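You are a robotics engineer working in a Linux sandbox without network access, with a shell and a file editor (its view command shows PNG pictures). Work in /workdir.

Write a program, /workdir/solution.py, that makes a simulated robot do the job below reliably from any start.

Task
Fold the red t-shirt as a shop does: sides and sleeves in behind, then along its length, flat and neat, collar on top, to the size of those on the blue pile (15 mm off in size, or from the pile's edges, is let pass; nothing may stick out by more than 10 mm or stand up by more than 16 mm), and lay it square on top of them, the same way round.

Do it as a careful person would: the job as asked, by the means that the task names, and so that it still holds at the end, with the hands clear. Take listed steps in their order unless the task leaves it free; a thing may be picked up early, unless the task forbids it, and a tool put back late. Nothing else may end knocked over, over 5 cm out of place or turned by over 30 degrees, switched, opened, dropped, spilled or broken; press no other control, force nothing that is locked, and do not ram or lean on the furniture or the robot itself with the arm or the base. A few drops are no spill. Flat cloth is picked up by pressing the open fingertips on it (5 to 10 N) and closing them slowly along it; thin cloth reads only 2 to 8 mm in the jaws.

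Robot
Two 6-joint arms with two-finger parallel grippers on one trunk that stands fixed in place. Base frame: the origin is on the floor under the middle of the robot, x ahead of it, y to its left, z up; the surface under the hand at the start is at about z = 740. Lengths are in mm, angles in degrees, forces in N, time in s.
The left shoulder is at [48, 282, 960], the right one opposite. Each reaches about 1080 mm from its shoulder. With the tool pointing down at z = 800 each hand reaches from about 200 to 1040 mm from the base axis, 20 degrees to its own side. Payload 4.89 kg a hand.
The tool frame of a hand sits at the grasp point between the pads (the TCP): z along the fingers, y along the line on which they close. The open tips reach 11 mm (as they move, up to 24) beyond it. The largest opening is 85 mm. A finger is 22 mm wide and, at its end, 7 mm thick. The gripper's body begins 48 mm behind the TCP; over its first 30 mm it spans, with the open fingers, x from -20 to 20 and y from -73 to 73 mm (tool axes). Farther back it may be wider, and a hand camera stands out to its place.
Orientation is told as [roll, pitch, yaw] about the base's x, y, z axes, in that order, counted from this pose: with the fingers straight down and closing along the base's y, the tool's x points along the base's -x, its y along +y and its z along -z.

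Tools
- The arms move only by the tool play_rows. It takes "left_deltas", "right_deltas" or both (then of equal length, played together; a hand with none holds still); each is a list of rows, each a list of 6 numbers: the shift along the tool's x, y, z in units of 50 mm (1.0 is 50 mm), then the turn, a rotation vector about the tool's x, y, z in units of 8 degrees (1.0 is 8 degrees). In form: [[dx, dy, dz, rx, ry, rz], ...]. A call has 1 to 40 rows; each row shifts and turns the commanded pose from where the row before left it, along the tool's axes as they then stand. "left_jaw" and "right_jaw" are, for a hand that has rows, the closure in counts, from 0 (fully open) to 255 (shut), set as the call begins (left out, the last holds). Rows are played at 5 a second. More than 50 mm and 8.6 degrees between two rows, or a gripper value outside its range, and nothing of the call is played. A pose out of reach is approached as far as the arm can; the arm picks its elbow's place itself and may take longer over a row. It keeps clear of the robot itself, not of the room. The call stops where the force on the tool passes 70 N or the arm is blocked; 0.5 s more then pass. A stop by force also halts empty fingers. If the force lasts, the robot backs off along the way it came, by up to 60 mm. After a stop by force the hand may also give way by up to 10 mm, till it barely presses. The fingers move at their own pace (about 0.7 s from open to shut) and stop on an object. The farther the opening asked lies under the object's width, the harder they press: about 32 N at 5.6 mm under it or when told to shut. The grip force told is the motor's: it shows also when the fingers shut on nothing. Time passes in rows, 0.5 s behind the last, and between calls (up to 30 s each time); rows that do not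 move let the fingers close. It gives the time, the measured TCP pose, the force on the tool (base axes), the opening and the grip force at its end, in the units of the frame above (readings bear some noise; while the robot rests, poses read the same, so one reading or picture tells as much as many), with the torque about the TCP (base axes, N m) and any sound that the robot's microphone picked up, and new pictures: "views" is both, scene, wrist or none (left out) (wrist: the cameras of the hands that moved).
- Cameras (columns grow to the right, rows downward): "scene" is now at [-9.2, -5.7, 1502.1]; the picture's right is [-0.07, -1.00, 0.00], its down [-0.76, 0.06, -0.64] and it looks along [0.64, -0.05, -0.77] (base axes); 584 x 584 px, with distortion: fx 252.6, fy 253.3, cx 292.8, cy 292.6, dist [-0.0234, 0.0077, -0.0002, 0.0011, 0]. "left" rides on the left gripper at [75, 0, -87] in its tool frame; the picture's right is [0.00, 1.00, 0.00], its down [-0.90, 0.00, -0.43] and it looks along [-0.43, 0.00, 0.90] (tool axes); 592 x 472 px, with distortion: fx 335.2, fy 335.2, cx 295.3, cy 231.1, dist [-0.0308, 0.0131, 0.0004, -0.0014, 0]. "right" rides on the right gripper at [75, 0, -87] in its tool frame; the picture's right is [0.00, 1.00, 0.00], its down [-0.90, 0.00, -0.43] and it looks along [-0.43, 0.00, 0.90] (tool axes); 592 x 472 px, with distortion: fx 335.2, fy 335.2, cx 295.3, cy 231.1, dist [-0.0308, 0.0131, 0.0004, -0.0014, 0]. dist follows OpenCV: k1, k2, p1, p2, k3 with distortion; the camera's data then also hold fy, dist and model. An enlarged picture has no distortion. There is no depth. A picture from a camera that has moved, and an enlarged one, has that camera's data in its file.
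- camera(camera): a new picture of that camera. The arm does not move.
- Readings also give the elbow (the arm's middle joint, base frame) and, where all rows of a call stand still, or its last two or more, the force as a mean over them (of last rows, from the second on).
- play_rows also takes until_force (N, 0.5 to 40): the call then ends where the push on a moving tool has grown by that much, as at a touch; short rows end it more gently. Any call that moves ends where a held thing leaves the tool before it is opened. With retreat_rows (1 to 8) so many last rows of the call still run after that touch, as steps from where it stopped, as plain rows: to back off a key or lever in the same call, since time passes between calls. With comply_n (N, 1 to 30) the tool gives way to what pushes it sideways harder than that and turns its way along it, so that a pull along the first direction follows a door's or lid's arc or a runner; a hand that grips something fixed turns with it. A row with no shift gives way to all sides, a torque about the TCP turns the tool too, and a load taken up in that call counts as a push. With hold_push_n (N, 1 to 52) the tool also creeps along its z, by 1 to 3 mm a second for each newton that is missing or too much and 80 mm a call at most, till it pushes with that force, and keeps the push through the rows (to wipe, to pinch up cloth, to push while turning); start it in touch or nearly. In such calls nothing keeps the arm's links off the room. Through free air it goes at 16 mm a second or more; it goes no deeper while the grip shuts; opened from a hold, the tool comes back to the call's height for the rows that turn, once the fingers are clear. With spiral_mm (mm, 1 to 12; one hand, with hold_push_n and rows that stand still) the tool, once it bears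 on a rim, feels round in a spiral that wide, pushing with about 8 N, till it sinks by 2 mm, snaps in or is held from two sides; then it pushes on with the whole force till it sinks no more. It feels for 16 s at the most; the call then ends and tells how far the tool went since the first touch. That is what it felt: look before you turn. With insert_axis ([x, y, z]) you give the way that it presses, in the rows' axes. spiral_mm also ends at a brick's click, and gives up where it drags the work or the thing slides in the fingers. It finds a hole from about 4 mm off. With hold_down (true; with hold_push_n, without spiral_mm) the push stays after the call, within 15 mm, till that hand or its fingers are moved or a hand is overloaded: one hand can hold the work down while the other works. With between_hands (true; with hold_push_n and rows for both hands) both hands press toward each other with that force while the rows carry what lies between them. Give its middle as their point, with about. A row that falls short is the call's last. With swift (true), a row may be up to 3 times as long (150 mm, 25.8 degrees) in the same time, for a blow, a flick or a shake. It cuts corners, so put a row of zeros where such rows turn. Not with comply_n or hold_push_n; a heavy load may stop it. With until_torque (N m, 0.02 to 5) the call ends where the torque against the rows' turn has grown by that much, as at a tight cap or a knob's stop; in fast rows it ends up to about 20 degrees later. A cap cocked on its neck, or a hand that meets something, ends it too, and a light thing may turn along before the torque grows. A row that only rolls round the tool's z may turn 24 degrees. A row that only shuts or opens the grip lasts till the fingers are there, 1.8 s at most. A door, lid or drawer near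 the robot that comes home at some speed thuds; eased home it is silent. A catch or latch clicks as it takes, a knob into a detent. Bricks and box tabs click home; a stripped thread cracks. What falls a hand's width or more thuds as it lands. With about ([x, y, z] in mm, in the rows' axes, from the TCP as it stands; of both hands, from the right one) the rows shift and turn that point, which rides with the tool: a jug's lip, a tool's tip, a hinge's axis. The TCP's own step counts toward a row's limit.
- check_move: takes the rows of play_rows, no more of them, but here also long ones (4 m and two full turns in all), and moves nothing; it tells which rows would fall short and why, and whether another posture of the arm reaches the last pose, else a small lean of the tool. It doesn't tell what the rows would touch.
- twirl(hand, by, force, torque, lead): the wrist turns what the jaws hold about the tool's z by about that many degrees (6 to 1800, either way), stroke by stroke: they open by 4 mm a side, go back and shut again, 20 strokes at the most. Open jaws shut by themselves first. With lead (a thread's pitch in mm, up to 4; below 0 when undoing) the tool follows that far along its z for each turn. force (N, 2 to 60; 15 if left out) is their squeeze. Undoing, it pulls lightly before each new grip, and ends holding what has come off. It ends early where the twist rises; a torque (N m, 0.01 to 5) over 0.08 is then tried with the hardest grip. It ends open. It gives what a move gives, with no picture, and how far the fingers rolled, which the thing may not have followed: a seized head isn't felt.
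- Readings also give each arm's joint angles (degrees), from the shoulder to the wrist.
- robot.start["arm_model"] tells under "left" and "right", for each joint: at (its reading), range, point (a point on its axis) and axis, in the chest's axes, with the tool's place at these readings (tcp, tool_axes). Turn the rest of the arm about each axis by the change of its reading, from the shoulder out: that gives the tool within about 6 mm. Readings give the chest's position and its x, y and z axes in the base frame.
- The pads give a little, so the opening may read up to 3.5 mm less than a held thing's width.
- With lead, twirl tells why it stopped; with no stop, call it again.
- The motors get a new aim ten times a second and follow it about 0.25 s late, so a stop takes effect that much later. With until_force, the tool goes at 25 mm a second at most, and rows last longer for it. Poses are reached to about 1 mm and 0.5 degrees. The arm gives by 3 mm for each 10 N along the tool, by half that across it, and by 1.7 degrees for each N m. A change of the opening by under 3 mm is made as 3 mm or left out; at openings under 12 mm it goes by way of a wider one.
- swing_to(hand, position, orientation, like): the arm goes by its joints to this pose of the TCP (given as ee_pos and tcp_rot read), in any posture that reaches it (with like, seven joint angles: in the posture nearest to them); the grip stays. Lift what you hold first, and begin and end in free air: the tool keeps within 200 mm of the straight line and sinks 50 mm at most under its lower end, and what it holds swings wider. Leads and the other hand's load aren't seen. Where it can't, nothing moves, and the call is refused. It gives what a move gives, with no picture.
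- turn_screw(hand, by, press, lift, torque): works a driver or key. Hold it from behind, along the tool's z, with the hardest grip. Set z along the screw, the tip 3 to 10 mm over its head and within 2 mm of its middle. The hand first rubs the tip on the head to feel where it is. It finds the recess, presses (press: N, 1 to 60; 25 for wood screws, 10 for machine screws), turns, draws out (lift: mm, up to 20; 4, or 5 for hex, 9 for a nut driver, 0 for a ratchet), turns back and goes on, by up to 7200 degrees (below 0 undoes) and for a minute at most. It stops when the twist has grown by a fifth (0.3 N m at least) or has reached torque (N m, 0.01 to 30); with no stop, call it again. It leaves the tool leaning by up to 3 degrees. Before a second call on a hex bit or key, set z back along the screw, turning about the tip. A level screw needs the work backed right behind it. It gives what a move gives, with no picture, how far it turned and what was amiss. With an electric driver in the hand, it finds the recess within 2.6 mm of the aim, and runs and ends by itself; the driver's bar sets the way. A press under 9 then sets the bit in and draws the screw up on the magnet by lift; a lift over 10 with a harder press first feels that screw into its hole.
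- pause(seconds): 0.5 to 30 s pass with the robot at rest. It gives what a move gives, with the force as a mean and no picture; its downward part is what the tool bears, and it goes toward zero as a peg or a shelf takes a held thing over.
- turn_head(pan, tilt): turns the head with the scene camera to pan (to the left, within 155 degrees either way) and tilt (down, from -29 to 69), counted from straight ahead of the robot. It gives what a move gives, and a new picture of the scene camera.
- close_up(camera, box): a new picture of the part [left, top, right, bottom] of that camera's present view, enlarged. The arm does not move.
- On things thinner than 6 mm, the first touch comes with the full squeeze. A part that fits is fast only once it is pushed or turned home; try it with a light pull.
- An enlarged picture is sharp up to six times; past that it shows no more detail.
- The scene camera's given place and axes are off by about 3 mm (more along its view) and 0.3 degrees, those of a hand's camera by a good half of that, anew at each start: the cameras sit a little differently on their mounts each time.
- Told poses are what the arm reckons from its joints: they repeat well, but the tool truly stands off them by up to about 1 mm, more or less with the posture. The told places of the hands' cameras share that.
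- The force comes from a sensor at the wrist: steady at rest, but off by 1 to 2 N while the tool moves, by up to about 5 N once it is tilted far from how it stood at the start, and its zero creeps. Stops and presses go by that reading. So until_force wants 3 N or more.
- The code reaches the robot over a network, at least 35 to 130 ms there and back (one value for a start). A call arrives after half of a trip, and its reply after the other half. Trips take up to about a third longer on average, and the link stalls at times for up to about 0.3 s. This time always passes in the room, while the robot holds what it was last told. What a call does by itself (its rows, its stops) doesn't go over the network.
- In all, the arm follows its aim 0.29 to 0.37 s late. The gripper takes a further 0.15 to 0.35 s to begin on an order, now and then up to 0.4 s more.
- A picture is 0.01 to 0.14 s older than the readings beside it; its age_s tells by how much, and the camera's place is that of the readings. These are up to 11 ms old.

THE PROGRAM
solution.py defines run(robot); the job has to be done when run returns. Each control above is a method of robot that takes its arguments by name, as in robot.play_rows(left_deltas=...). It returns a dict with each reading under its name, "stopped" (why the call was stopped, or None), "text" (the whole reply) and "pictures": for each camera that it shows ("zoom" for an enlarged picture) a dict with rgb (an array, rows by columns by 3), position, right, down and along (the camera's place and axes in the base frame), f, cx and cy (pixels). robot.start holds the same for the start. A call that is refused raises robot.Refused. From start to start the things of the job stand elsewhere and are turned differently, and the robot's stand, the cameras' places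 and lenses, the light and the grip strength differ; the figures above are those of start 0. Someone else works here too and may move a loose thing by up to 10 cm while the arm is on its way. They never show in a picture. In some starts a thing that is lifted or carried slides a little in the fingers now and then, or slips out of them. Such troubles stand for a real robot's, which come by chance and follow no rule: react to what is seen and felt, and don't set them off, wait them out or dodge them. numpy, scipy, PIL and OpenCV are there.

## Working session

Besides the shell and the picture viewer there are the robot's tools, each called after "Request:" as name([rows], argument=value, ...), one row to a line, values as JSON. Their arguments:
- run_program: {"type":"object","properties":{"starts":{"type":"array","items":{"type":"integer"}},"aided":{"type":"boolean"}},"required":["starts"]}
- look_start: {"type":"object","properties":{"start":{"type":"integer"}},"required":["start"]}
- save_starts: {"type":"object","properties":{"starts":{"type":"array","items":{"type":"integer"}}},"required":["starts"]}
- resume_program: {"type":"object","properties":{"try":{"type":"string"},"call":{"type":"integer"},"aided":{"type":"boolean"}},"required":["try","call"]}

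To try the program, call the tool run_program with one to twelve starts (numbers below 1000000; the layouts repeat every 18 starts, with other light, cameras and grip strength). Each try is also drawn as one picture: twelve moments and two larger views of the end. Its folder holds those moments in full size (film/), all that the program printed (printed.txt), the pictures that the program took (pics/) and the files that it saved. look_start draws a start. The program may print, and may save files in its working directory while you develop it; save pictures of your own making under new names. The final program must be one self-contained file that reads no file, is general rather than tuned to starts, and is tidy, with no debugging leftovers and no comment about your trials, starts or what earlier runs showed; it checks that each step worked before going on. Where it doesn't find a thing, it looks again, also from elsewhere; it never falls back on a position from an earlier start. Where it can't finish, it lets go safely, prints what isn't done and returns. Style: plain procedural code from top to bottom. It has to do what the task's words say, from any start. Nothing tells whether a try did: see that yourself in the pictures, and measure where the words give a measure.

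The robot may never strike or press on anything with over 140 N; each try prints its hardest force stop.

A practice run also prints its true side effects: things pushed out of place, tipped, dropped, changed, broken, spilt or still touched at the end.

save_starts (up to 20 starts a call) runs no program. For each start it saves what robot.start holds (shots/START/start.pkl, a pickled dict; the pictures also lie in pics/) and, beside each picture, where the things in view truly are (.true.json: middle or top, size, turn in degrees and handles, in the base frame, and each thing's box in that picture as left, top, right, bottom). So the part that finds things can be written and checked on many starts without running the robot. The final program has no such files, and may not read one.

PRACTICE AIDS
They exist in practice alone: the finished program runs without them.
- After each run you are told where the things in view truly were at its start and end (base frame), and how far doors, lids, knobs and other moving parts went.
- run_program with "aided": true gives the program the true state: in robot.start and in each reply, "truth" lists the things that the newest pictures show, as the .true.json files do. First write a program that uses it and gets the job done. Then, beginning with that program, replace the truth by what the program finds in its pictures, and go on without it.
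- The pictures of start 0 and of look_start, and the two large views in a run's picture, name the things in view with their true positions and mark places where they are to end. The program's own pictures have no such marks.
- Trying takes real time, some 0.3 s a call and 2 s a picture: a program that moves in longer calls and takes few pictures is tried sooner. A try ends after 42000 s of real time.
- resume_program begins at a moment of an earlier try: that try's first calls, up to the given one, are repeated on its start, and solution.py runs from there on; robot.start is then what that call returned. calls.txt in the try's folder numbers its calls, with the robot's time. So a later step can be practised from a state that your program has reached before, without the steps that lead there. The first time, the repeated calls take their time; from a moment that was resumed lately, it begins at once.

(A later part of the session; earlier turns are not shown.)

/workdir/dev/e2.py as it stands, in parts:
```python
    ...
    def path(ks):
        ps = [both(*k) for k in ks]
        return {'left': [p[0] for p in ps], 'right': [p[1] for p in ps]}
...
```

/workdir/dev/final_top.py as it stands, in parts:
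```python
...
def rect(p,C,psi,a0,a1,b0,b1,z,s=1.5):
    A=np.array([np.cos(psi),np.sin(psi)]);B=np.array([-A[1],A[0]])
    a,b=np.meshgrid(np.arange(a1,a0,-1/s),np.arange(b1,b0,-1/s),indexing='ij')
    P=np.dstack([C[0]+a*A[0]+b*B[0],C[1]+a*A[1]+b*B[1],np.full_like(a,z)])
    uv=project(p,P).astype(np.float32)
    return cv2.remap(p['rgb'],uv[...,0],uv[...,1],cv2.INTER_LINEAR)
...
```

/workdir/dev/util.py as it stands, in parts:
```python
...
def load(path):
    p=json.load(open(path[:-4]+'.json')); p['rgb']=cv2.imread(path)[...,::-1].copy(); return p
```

```bash
cd /workdir; cat dev/mk.py dev/fake.py dev/util.py dev/final_top.py dev/zs.py dev/mont.py; nproc; free -g; cat shots/0/pics/000_scene.true.json | head -c 3500
```

```text
import pickle,sys,glob,os
ids={}
for f in glob.glob('/workdir/shots/*/start.pkl'):
    s=pickle.load(open(f,'rb')); ids[tuple(s['left_ee_pos'])]=int(f.split('/')[-2])
src=''.join(open('/workdir/dev/'+f).read()+'\n' for f in sys.argv[1:])
open('/workdir/solution.py','w').write('IDS = %r\n'%ids+src)
# kinematic dry run of solution.py: reach and arm-to-arm clearance, no cloth
import sys, pickle, json, numpy as np, importlib.util, io, contextlib
sys.path.insert(0,'/workdir/dev')
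from kin import *
class Fake:
    class Refused(Exception): pass
    def __init__(s,i):
        s.start=pickle.load(open(f'/workdir/shots/{i}/start.pkl','rb'))
        s.start['truth']=json.load(open(f'/workdir/shots/{i}/pics/000_scene.true.json'))['things']
        s.r=dict(s.start); s.n=0; s.log=[]; s.rows=0
        s.p={h:np.array(s.r[h+'_ee_pos']) for h in ('left','right')}; s.R={h:axes(*s.r[h+'_tcp_rot']) for h in s.p}
        s.q={h:ik(h,s.p[h],s.R[h])[0] for h in s.p}
    def play_rows(s,**k):
        s.n+=1; n=len(k.get('left_deltas') or k.get('right_deltas')); worst=[0,999,'']; s.rows+=n
        assert n<=40
        for i in range(n):
            mv=False
            for h in s.p:
                if h+'_deltas' in k:
                    r=np.array(k[h+'_deltas'][i]); assert np.linalg.norm(r[:3])<=1.0001 and np.linalg.norm(r[3:])<=1.07
                    if not r.any(): continue
                    mv=True
                    s.p[h]=s.p[h]+s.R[h]@r[:3]*50; s.R[h]=s.R[h]@Rot.from_rotvec(np.radians(r[3:]*8)).as_matrix()
                    s.q[h],e=ik(h,s.p[h],s.R[h],s.q[h]); worst[0]=max(worst[0],e)
            if mv:
                c=clearance(s.q['left'],s.q['right'])
                if c[0]<worst[1]: worst[1:]=c[0],c[1]+'/'+c[2]
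        if worst[0]>1 or worst[1]<20: s.log.append('call %d err %.0f clr %.0f %s'%(s.n,*worst))
        s.r=dict(s.r)
        for h in s.p:
            s.r[h+'_ee_pos']=list(s.p[h].round(1)); s.r[h+'_tcp_rot']=list(Rot.from_matrix(s.R[h]@DOWN).as_euler('xyz',degrees=True).round(2))
        return s.r
    def close_up(s,**k):
        s.n+=1; return s.r
if __name__=='__main__':
    for i in map(int,sys.argv[1:]):
        src=open('/workdir/solution.py').read().replace('o = ((oh + os_) / 2,) * 2','o=(0,0)')
        g={}; exec(src,g); f=Fake(i)
        with contextlib.redirect_stdout(io.StringIO()): g['run'](f)
        print(i,f.rows,f.log)
import numpy as np, cv2, json, pickle
def project(p, P):
    P=np.asarray(P,float)
    d=P-np.asarray(p['position'])
    z=d@np.asarray(p['along']); x=d@np.asarray(p['right'])/z; y=d@np.asarray(p['down'])/z
    k=p.get('dist')
    if k is not None:
        r2=x*x+y*y; g=1+k[0]*r2+k[1]*r2*r2+k[4]*r2**3
        x,y=x*g+2*k[2]*x*y+k[3]*(r2+2*x*x), y*g+k[2]*(r2+2*y*y)+2*k[3]*x*y
    return np.stack([p['cx']+p['f']*x, p['cy']+p.get('fy',p['f'])*y],-1)
def top(p,x0,x1,y0,y1,z=742,s=1.0,grid=True):
    xs=np.arange(x1,x0,-1/s); ys=np.arange(y1,y0,-1/s)
    X,Y=np.meshgrid(xs,ys,indexing='ij')
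    uv=project(p,np.stack([X,Y,np.full_like(X,z)],-1)).astype(np.float32)
    im=cv2.remap(p['rgb'],uv[...,0],uv[...,1],cv2.INTER_CUBIC)
    if grid:
        for x in range(int(np.ceil(x0/50))*50,int(x1),50):
            r=min(int((x1-x)*s),im.shape[0]-1); im[r,::4]=0; cv2.putText(im,str(x),(0,r),0,0.4,(0,0,0),1)
        for y in range(int(np.ceil(y0/50))*50+50*(y0%50==0),int(y1),50):
            c=int((y1-y)*s); im[::4,c]=0; cv2.putText(im,str(y),(c,12),0,0.4,(0,0,0),1)
    return im
def load(path):
    p=json.load(open(path[:-4]+'.json')); p['rgb']=cv2.imread(path)[...,::-1].copy(); return p
import sys,glob,json; sys.path.insert(0,'dev')
from util import *
def rect(p,C,psi,a0,a1,b0,b1,z,s=1.5):
    A=np.array([np.cos(psi),np.sin(psi)]);B=np.array([-A[1],A[0]])
    a,b=np.meshgrid(np.arange(a1,a0,-1/s),np.arange(b1,b0,-1/s),indexing='ij')
    P=np.dstack([C[0]+a*A[0]+b*B[0],C[1]+a*A[1]+b*B[1],np.full_like(a,z)])
    uv=project(p,P).astype(np.float32)
    return cv2.remap(p['rgb'],uv[...,0],uv[...,1],cv2.INTER_LINEAR)
def pile_of(s):
    t=json.load(open(f'shots/{s%18}/pics/000_scene.true.json'))['things']
    return max((o for o in t if o['name'].startswith('folded blue')),key=lambda o:o['centre'][2])
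if __name__=='__main__':
    run,kind,idx=sys.argv[1],sys.argv[2],int(sys.argv[3]); ims=[]
    for d in sorted(glob.glob(f'runs/{run}_start*'),key=lambda d:int(d.split('start')[1])):
        s=int(d.split('start')[1]); o=pile_of(s)
        p=load(sorted(glob.glob(f'{d}/pics/*_{kind}.png'))[idx])
        im=rect(p,o['centre'],np.radians(o['yaw']+90),-135,135,-135,135,float(sys.argv[4]) if len(sys.argv)>4 else 795)
        for m,c in ((0,(0,0,0)),(10,(255,255,255))):
            cv2.rectangle(im,(int((135-90-m)*1.5),int((135-99.5-m)*1.5)),(int((135+90+m)*1.5),int((135+99.5+m)*1.5)),c,1)
        cv2.putText(im,str(s),(3,18),0,0.6,(0,0,0),2); ims.append(im)
    while len(ims)%4: ims.append(ims[0]*0)
    cv2.imwrite('dev/t.png',np.vstack([np.hstack(ims[i:i+4]) for i in range(0,len(ims),4)])[...,::-1])
import sys,glob
# zs.py run kind index starts...  -> file names
run,kind,idx=sys.argv[1:4]
ds=sorted(glob.glob(f'runs/{run}_start*'),key=lambda d:int(d.split('start')[1]))
if len(sys.argv)>4: ds=[f'runs/{run}_start{s}' for s in sys.argv[4:]]
for d in ds:
    fs=sorted(glob.glob(f'{d}/pics/*_{kind}.png'))
    for i in idx.split(','):
        try: print(fs[int(i)])
        except IndexError: pass
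import sys, cv2, numpy as np, glob, os
# mont.py out cols width files...
out, cols, w = sys.argv[1], int(sys.argv[2]), int(sys.argv[3])
ims=[]
for f in sys.argv[4:]:
    im=cv2.imread(f)
    if im is None: continue
    im=cv2.resize(im,(w,int(im.shape[0]*w/im.shape[1])),interpolation=cv2.INTER_AREA)
    parts=f.split('/')
    lab=(parts[1] if len(parts)>2 else '')+' '+os.path.basename(f)[:-4]
    cv2.putText(im,lab,(3,14),0,0.45,(255,255,255),3); cv2.putText(im,lab,(3,14),0,0.45,(0,0,0),1)
    ims.append(im)
rows=[]
for i in range(0,len(ims),cols):
    r=ims[i:i+cols]; h=max(a.shape[0] for a in r)
    r=[np.pad(a,((0,h-a.shape[0]),(0,0),(0,0))) for a in r]
    r=np.hstack(r); rows.append(np.pad(r,((0,0),(0,cols*w-r.shape[1]),(0,0))))
cv2.imwrite(out,np.vstack(rows))
2
               total        used        free      shared  buff/cache   available
Mem:               3           0           3           0           0           3
Swap:              0           0           0
{"time_s": 0.0, "things": [{"name": "red t-shirt", "centre": [615.0, -65.0, 742.0], "corners": [[410.0, 86.0, 742.0], [410.0, -215.0, 743.0], [716.0, -295.0, 743.0], [716.0, 166.0, 743.0]], "top_z": 748.0, "own_corners": [[410.0, 86.0, 742.0], [410.0, -215.0, 743.0], [716.0, -295.0, 743.0], [716.0, 166.0, 743.0]], "lies_open": 1.0, "neck": [795.0, -65.0, 742.0], "box": [235, 260, 350, 345]}, {"name": "folded blue t-shirt", "centre": [504.0, -330.0, 770.0], "size": [180.0, 199.0, 20.0], "yaw": -92.0, "tilt": 0, "foot_top_z": [760.0, 781.0], "box": [344, 289, 401, 333]}, {"name": "folded blue t-shirt", "centre": [509.0, -324.0, 750.0], "size": [180.0, 199.0, 20.0], "yaw": -95.0, "tilt": 0, "foot_top_z": [740.0, 760.0], "box": [342, 298, 396, 335]}, {"name": "pink napkin", "centre": [517.0, 370.0, 746.0], "corners":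 [[403.0, 461.0, 744.0], [416.0, 218.0, 753.0], [655.0, 390.0, 752.0], [652.0, 476.0, 744.0]], "top_z": 760.0, "own_corners": [[403.0, 461.0, 744.0], [416.0, 218.0, 753.0], [519.0, 444.0, 745.0], [652.0, 476.0, 744.0]], "lies_open": 0.66, "box": [142, 293, 216, 355]}, {"name": "green knob", "centre": [644.0, -535.0, 755.0], "size": [31.0, 31.0, 30.0], "yaw": -90.0, "tilt": 0, "foot_top_z": [740.0, 770.0], "box": [406, 276, 415, 285]}, {"name": "yellow knob", "centre": [582.0, -535.0, 755.0], "size": [31.0, 31.0, 30.0], "yaw": -90.0, "tilt": 0, "foot_top_z": [740.0, 770.0], "box": [412, 288, 421, 297]}, {"name": "thumb nut", "centre": [715.0, -535.0, 749.0], "size": [31.0, 31.0, 18.0], "yaw": -90.0, "tilt": 0, "foot_top_z": [740.0, 758.0], "box": [399, 265, 407, 272]}, {"name": "napkin tray", "centre": [800.0, 380.0, 749.0], "size": [180.0, 180.0, 18.0], "yaw": -90.0, "tilt": 0, "foot_top_z": [740.0, 758.0], "box": [161, 251, 212, 285]}, {"name": "pink knob", "centre": [520.0, -535.0, 755.0], "size": [31.0, 31.0, 30.0], "yaw": -90.0, "tilt": 0, "foot_top_z": [740.0, 770.0], "box": [417, 300, 428, 309]}, {"name": "thumb nut", "centre": [777.0, -535.0, 749.0], "size": [31.0, 31.0, 18.0], "yaw": -90.0, "tilt": 0, "foot_top_z": [740.0, 758.0], "box": [394, 255, 402, 262]}, {"name": "blue cup lid", "centre": [770.0, 540.0, 755.0], "size": [56.0, 56.0, 31.0], "yaw": -90.0, "tilt": 0, "foot_top_z": [740.0, 771.0], "box": [141, 270, 156, 280]}, {"name": "heart ring", "centre": [525.0, -645.0, 758.0], "size": [53.0, 49.0, 36.0], "yaw": -78.0, "tilt": 0, "foot_top_z": [740.0, 776.0], "box": [440, 293, 458, 309]}]}
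```

View /workdir/runs/004_start4/film.png

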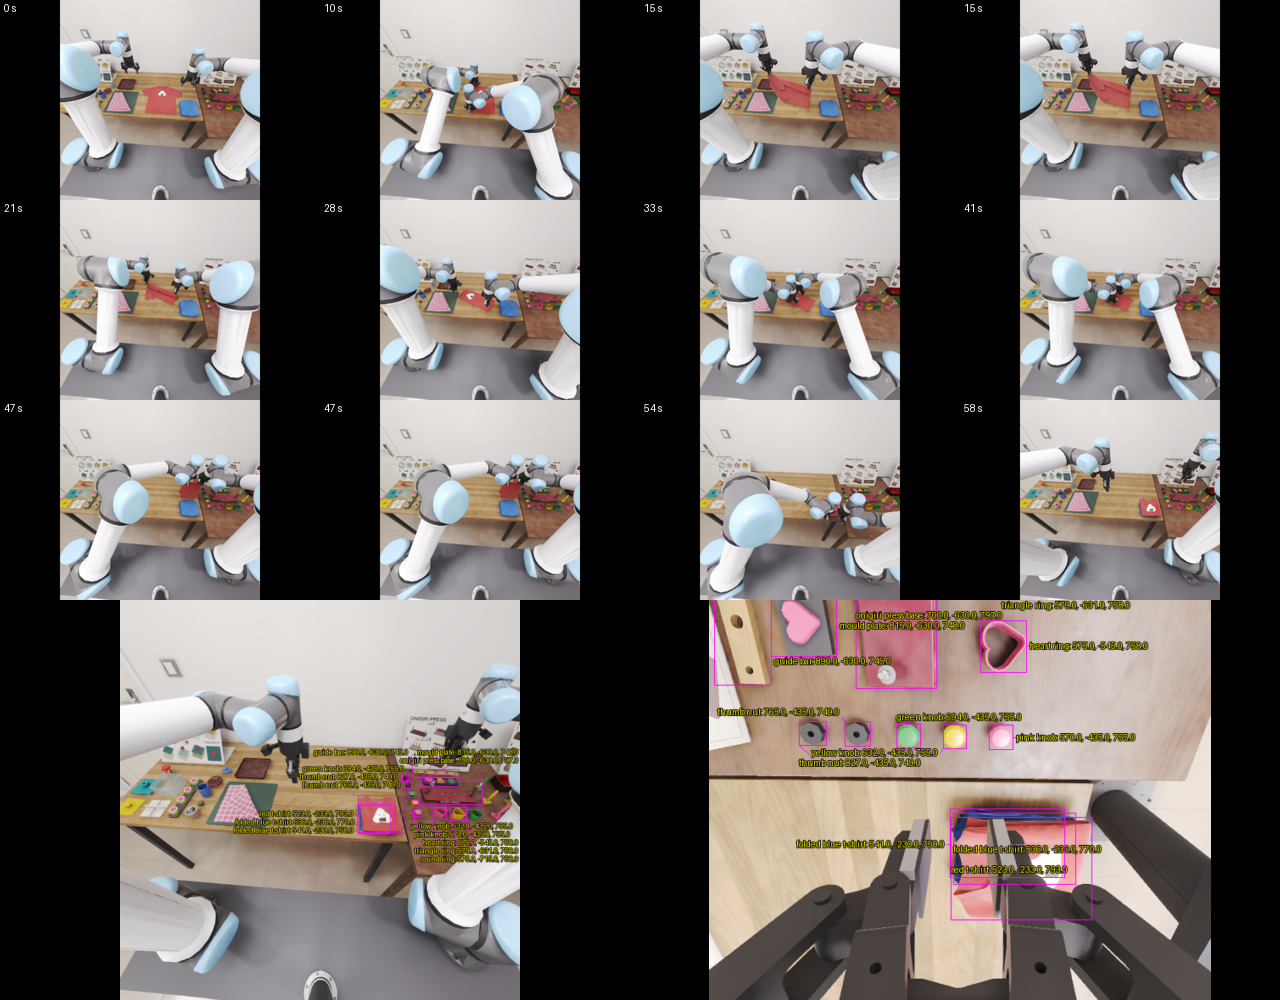

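```bash
cd /workdir; ls runs/004_start4/pics | grep png | tr '\n' ' '; cat runs/004_start4/calls.txt | cut -c1-150; python3 dev/mont.py dev/m0.png 4 480 $(python3 dev/zs.py 004 zoom -1); python3 dev/mont.py dev/m1.png 4 480 $(python3 dev/zs.py 004 zoom 2)
```

```text
000_left.png 000_right.png 000_scene.png 003_left.png 003_right.png 005_left.png 005_right.png 006_scene.png 008_zoom.png 009_left.png 009_right.png 009_scene.png 010_left.png 010_right.png 011_zoom.png 013_left.png 013_right.png 016_zoom.png 019_left.png 019_right.png 020_left.png 020_right.png 022_left.png 022_right.png 023_left.png 023_right.png 024_zoom.png 025_left.png 025_right.png 025_scene.png 026_left.png 026_right.png 027_zoom.png 031_left.png 031_right.png 032_left.png 032_right.png 033_zoom.png 1 2.9 s play_rows
2 4.4 s play_rows
3 10.3 s play_rows
4 12.1 s play_rows
5 15.4 s play_rows
6 19.4 s play_rows
7 19.5 s close_up
8 21.2 s play_rows
9 23.8 s play_rows
10 23.9 s close_up
11 26.0 s play_rows
12 27.6 s play_rows
13 30.7 s play_rows
14 30.8 s close_up
15 33.1 s play_rows
16 34.6 s play_rows
17 40.5 s play_rows
18 41.7 s play_rows
19 43.6 s play_rows
20 43.7 s close_up
21 47.4 s play_rows
22 50.8 s play_rows
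23 50.9 s close_up
24 52.2 s play_rows
25 53.7 s play_rows
26 55.6 s play_rows
27 57.8 s play_rows
28 57.9 s close_up
```

View /workdir/dev/m0.png

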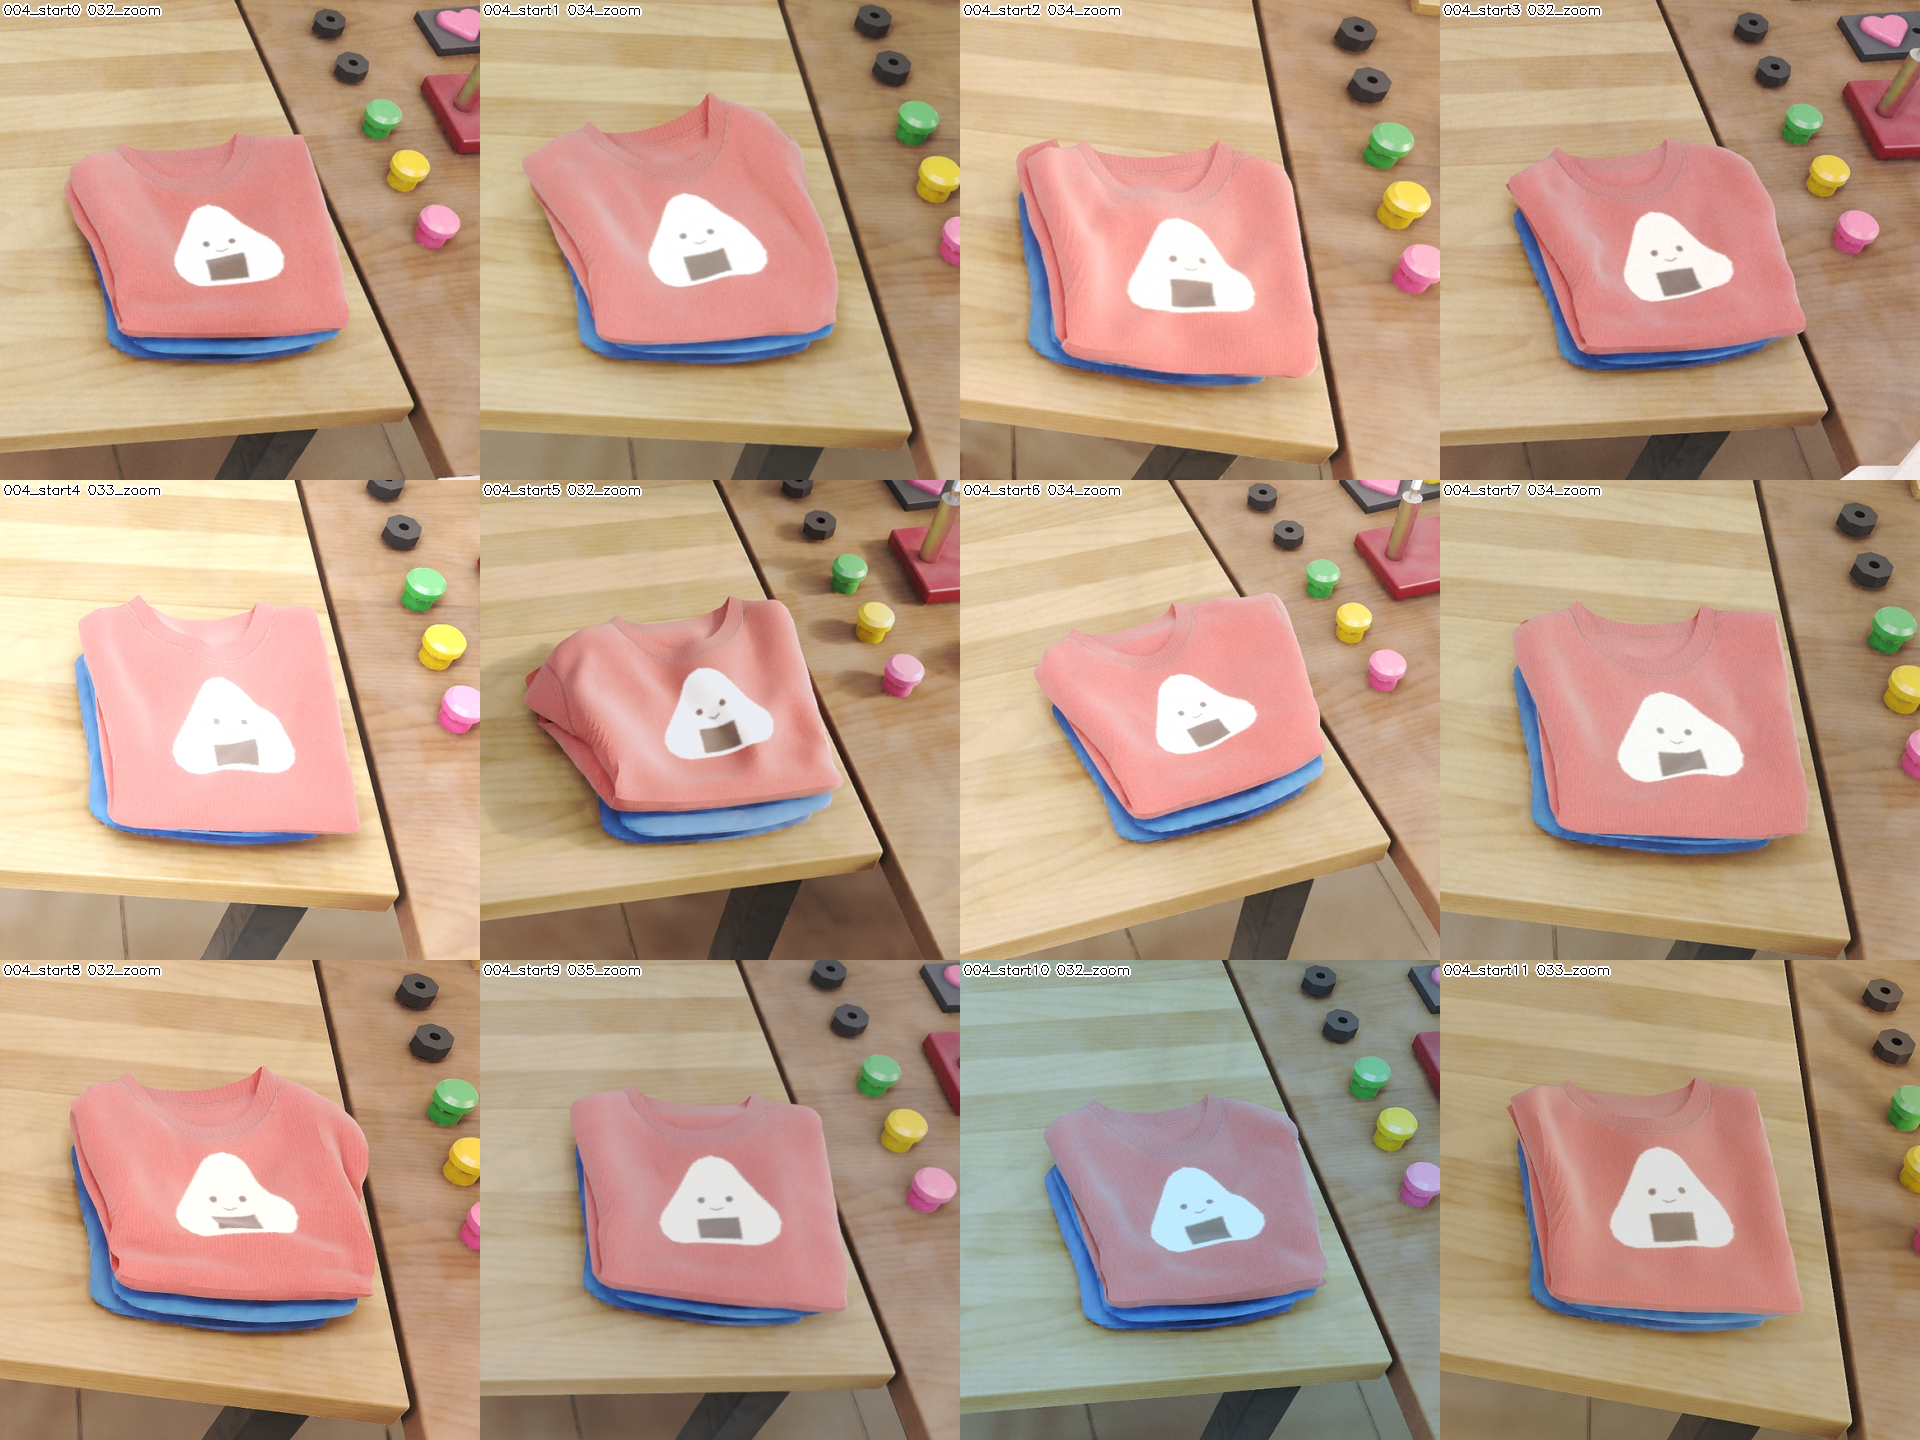

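View /workdir/dev/m1.png

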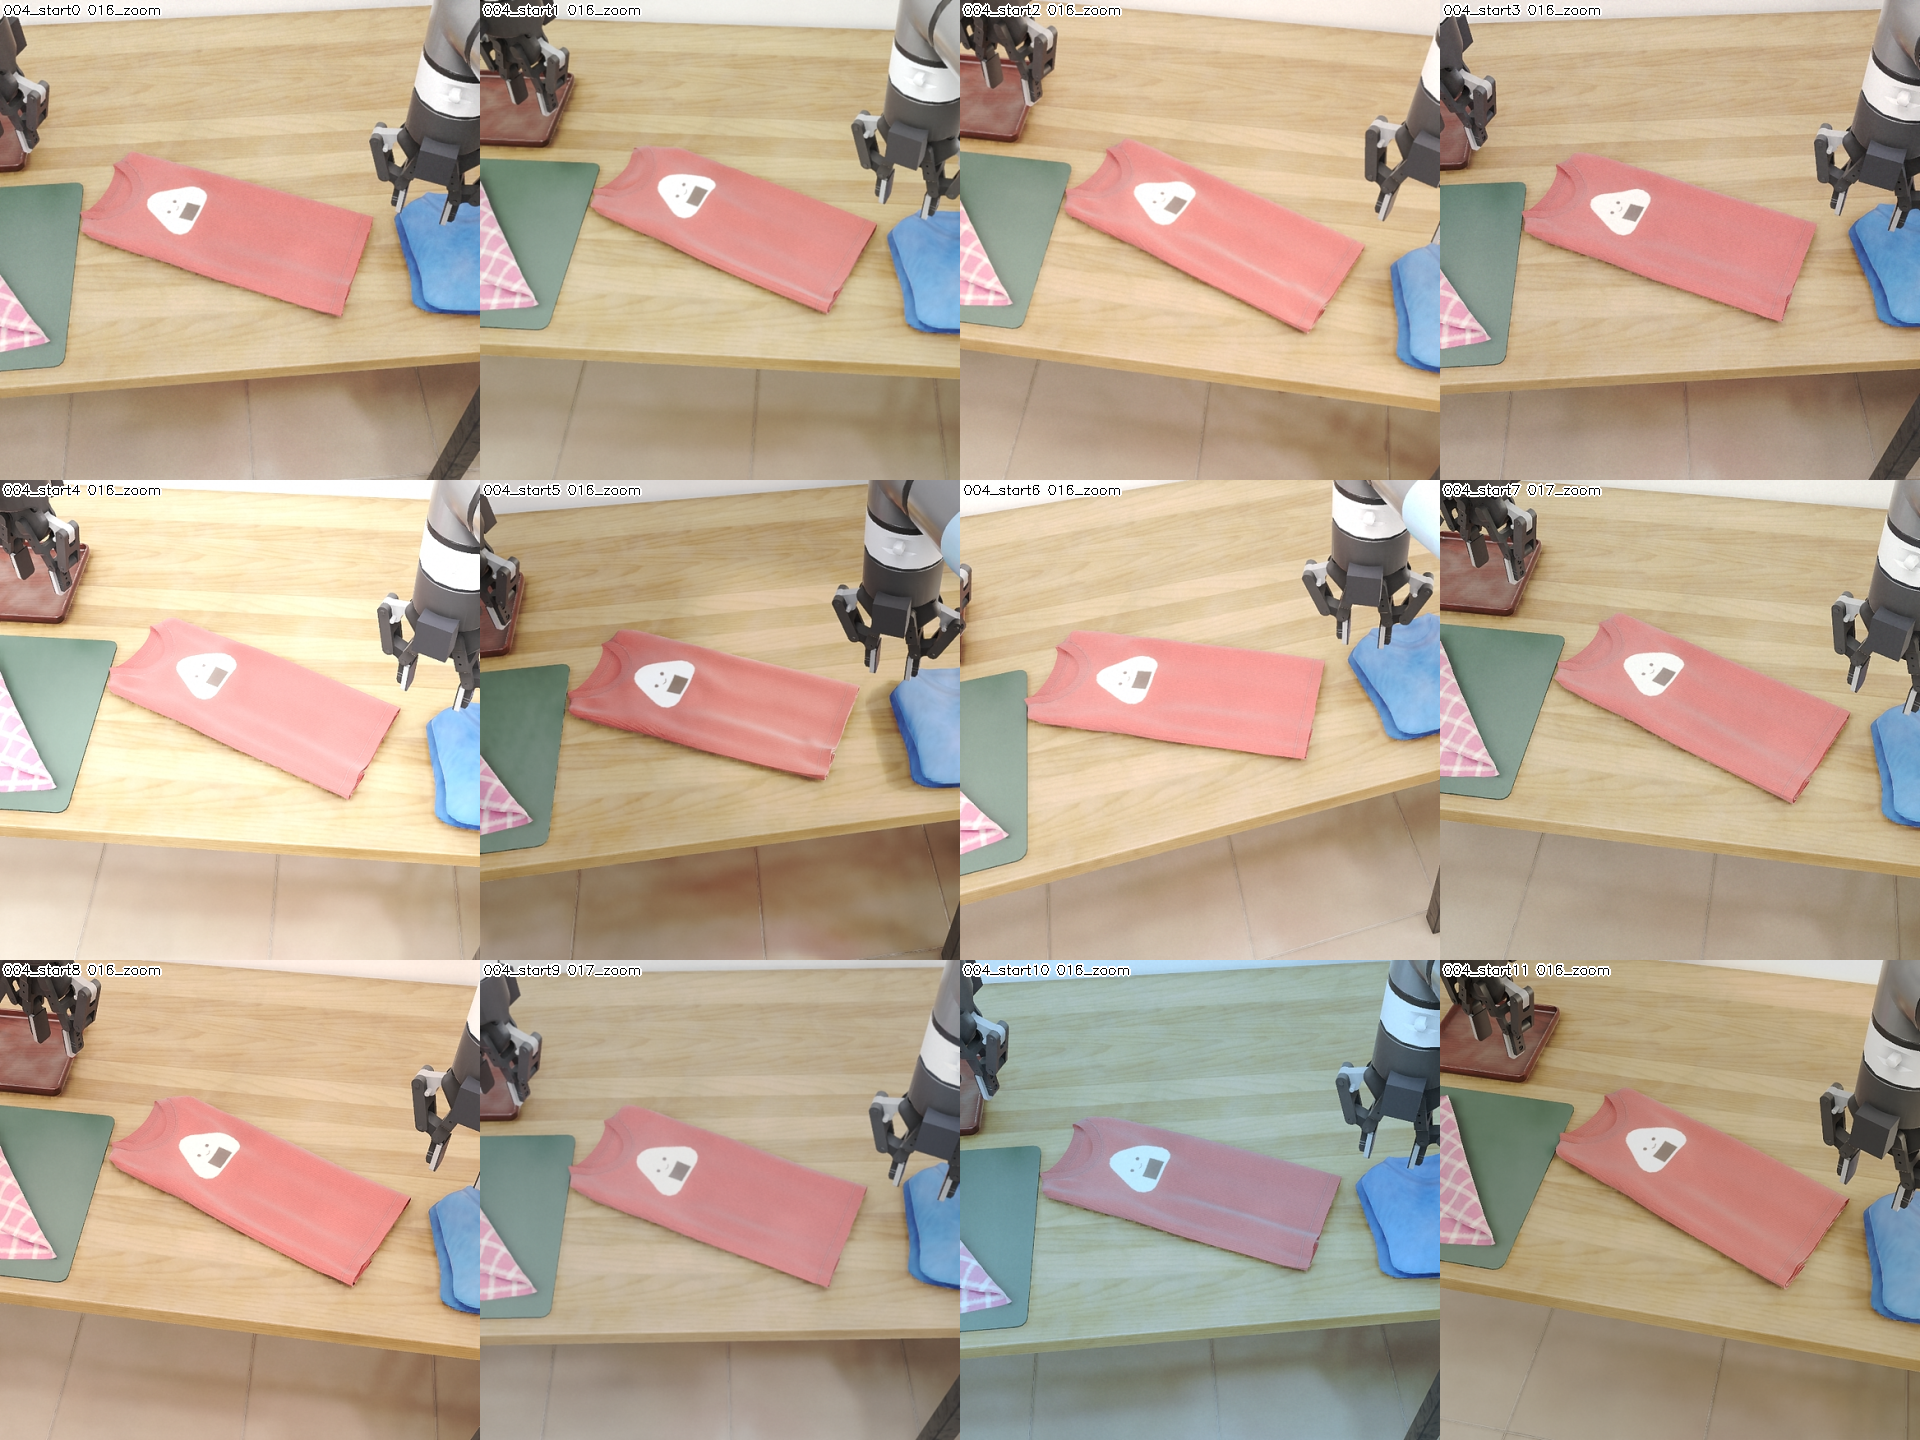

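```bash
cd /workdir; cat > dev/strip_top.py <<'E'
import sys,glob,json; sys.path.insert(0,'dev')
from util import *
from final_top import rect
run,idx=sys.argv[1],int(sys.argv[2]); ims=[]
for d in sorted(glob.glob(f'runs/{run}_start*'),key=lambda d:int(d.split('start')[1])):
    s=int(d.split('start')[1])
    t=[o for o in json.load(open(f'shots/{s%18}/pics/000_scene.true.json'))['things'] if o['name'].startswith('red t')][0]
    x0,c=t['own_corners'][0][0],t['neck'][1]
    p=load(sorted(glob.glob(f'{d}/pics/*_zoom.png'))[idx])
    th=np.radians(65); C=np.array([x0+150,c+75])-28*np.array([-np.sin(th),np.cos(th)])
    S=1.4
    im=rect(p,C,th,-225,225,-115,115,748,S)
    for b in (-90,0,90): im[::3,int((115-b)*S)]=0
    for a in (-197,-7,198): im[int((225-a)*S),::3]=0
    cv2.putText(im,str(s),(3,18),0,0.6,(0,0,0),2); ims.append(im)
while len(ims)%6: ims.append(ims[0]*0)
cv2.imwrite('dev/t.png',np.vstack([np.hstack(ims[i:i+6]) for i in range(0,len(ims),6)])[...,::-1])
E
python3 dev/strip_top.py 004 2; grep -h "red t" runs/004_start4/printed.txt | cut -c1-400
```

```text
    {'name': 'red t-shirt', 'centre': [765.0, 48.0, 755.0], 'top_z': 806.0, 'own_corners': [[722.0, -160.0, 758.0], [579.0, -87.0, 742.0], [638.0, 217.0, 744.0], [782.0, 150.0, 747.0]], 'lies_open': 0.68, 'neck': [870.0, 189.0, 742.0]}
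    {'name': 'red t-shirt', 'centre': [636.0, 109.0, 747.0], 'top_z': 763.0, 'own_corners': [[515.0, -63.0, 742.0], [568.0, -81.0, 741.0], [624.0, 222.0, 741.0], [721.0, 178.0, 751.0]], 'lies_open': 0.53, 'neck': [716.0, 268.0, 742.0]}
    {'name': 'red t-shirt', 'centre': [637.0, 108.0, 746.0], 'top_z': 760.0, 'own_corners': [[519.0, -62.0, 742.0], [568.0, -81.0, 741.0], [624.0, 220.0, 741.0], [722.0, 177.0, 751.0]], 'lies_open': 0.54, 'neck': [716.0, 267.0, 742.0]}
    {'name': 'red t-shirt', 'centre': [631.0, 95.0, 887.0], 'top_z': 983.0, 'own_corners': [[585.0, 108.0, 792.0], [653.0, 75.0, 791.0], [603.0, 90.0, 838.0], [667.0, 96.0, 848.0]], 'lies_open': 0.11, 'neck': [647.0, 122.0, 788.0]}
    {'name': 'red t-shirt', 'centre': [528.0, -234.0, 793.0], 'top_z': 815.0, 'own_corners': [[613.0, -194.0, 793.0], [620.0, -269.0, 788.0], [567.0, -207.0, 787.0], [572.0, -261.0, 798.0]], 'lies_open': 0.27, 'neck': [624.0, -239.0, 785.0]}
    {'name': 'red t-shirt', 'centre': [523.0, -233.0, 793.0], 'top_z': 813.0, 'own_corners': [[611.0, -193.0, 794.0], [620.0, -269.0, 787.0], [565.0, -206.0, 787.0], [566.0, -260.0, 795.0]], 'lies_open': 0.28, 'neck': [618.0, -234.0, 786.0]}
```

View /workdir/dev/t.png

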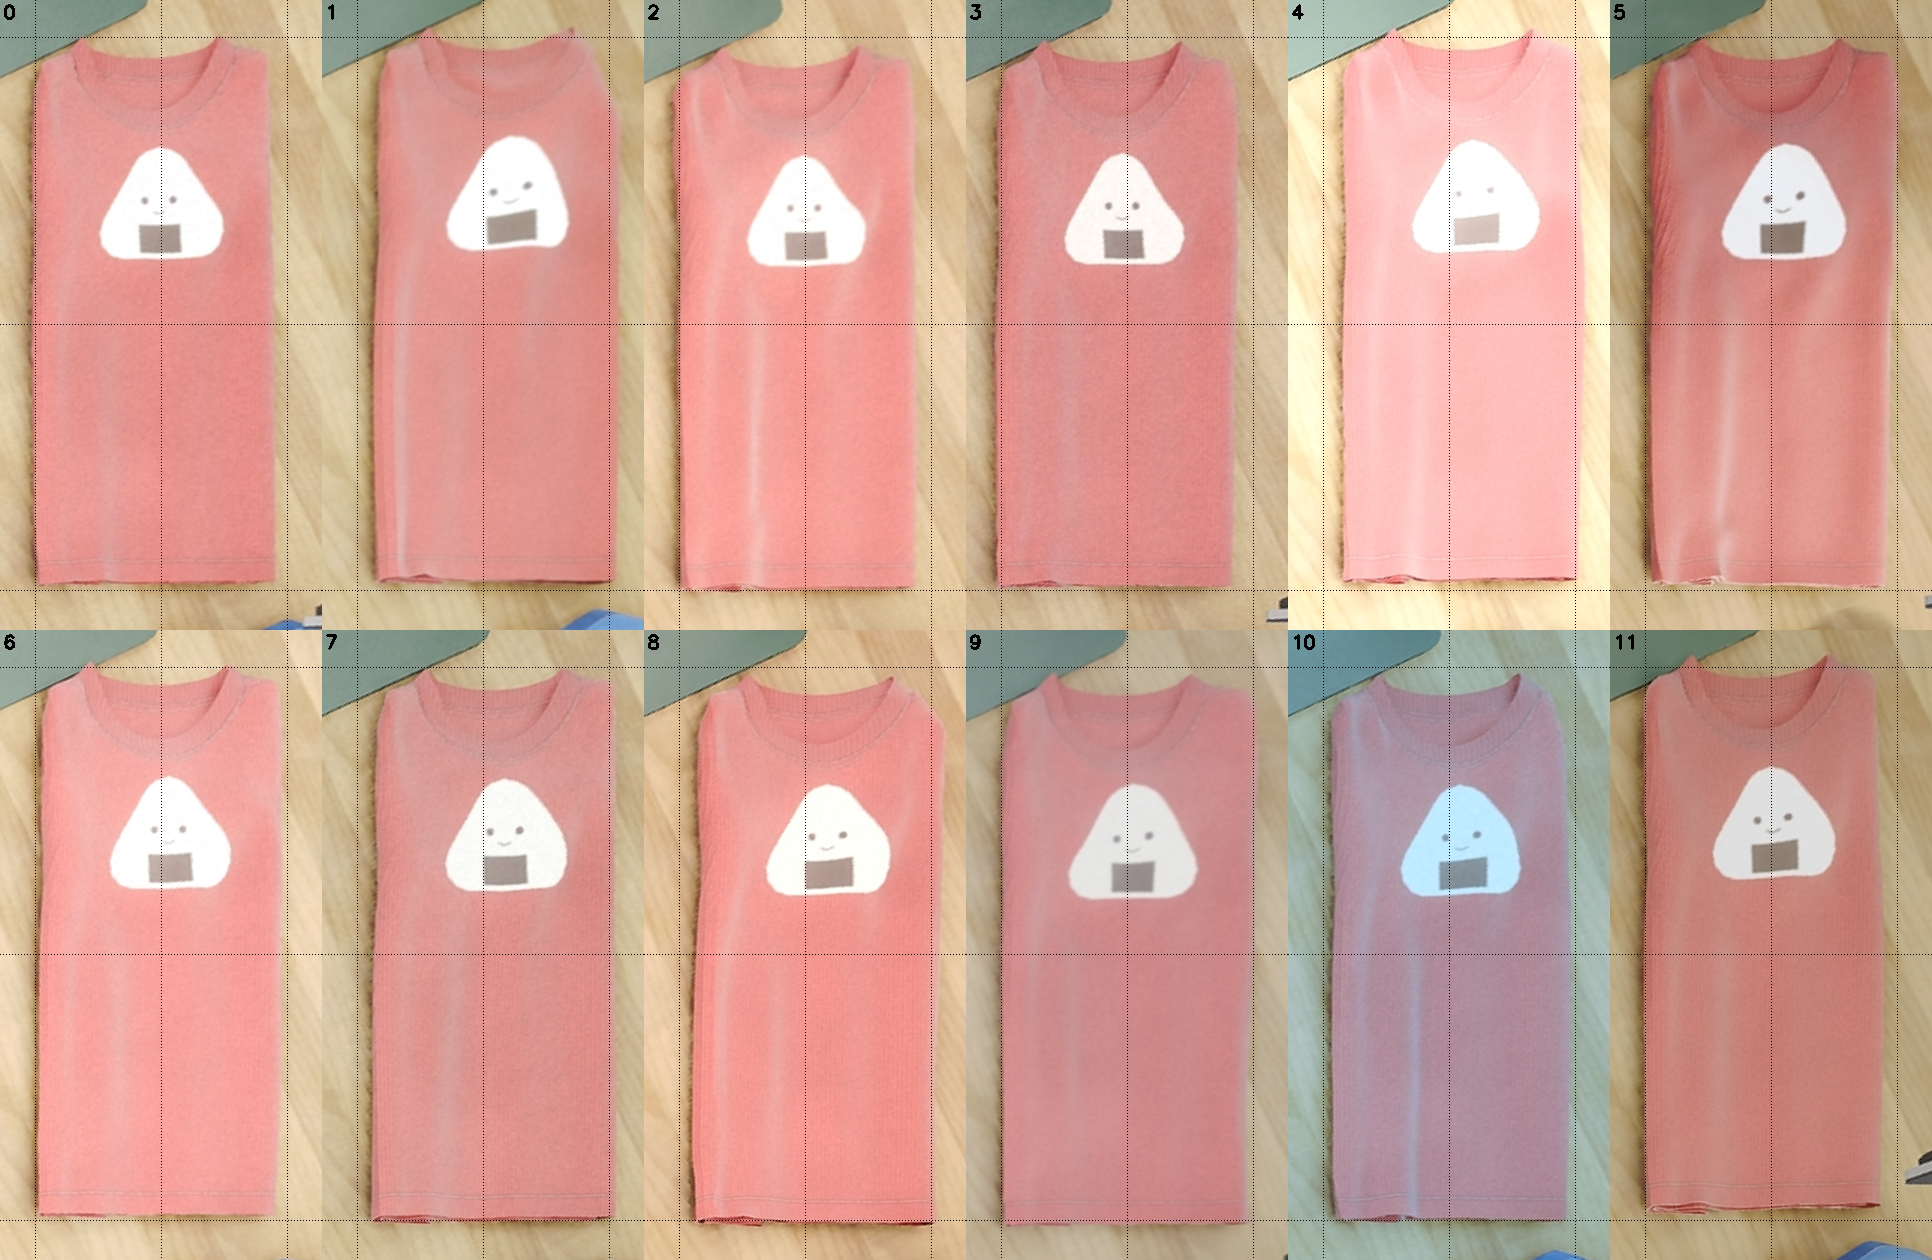

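```bash
cd /workdir; python3 dev/mont.py dev/m0.png 4 480 $(python3 dev/zs.py 004 zoom 3); python3 dev/mont.py dev/m1.png 4 480 $(for s in 4 11 0; do python3 dev/zs.py 004 left -4,-3 $s;  python3 dev/zs.py 004 right -4,-3 $s; done); python3 dev/final_top.py 004 zoom -1 800
```

```text
(no output)
```

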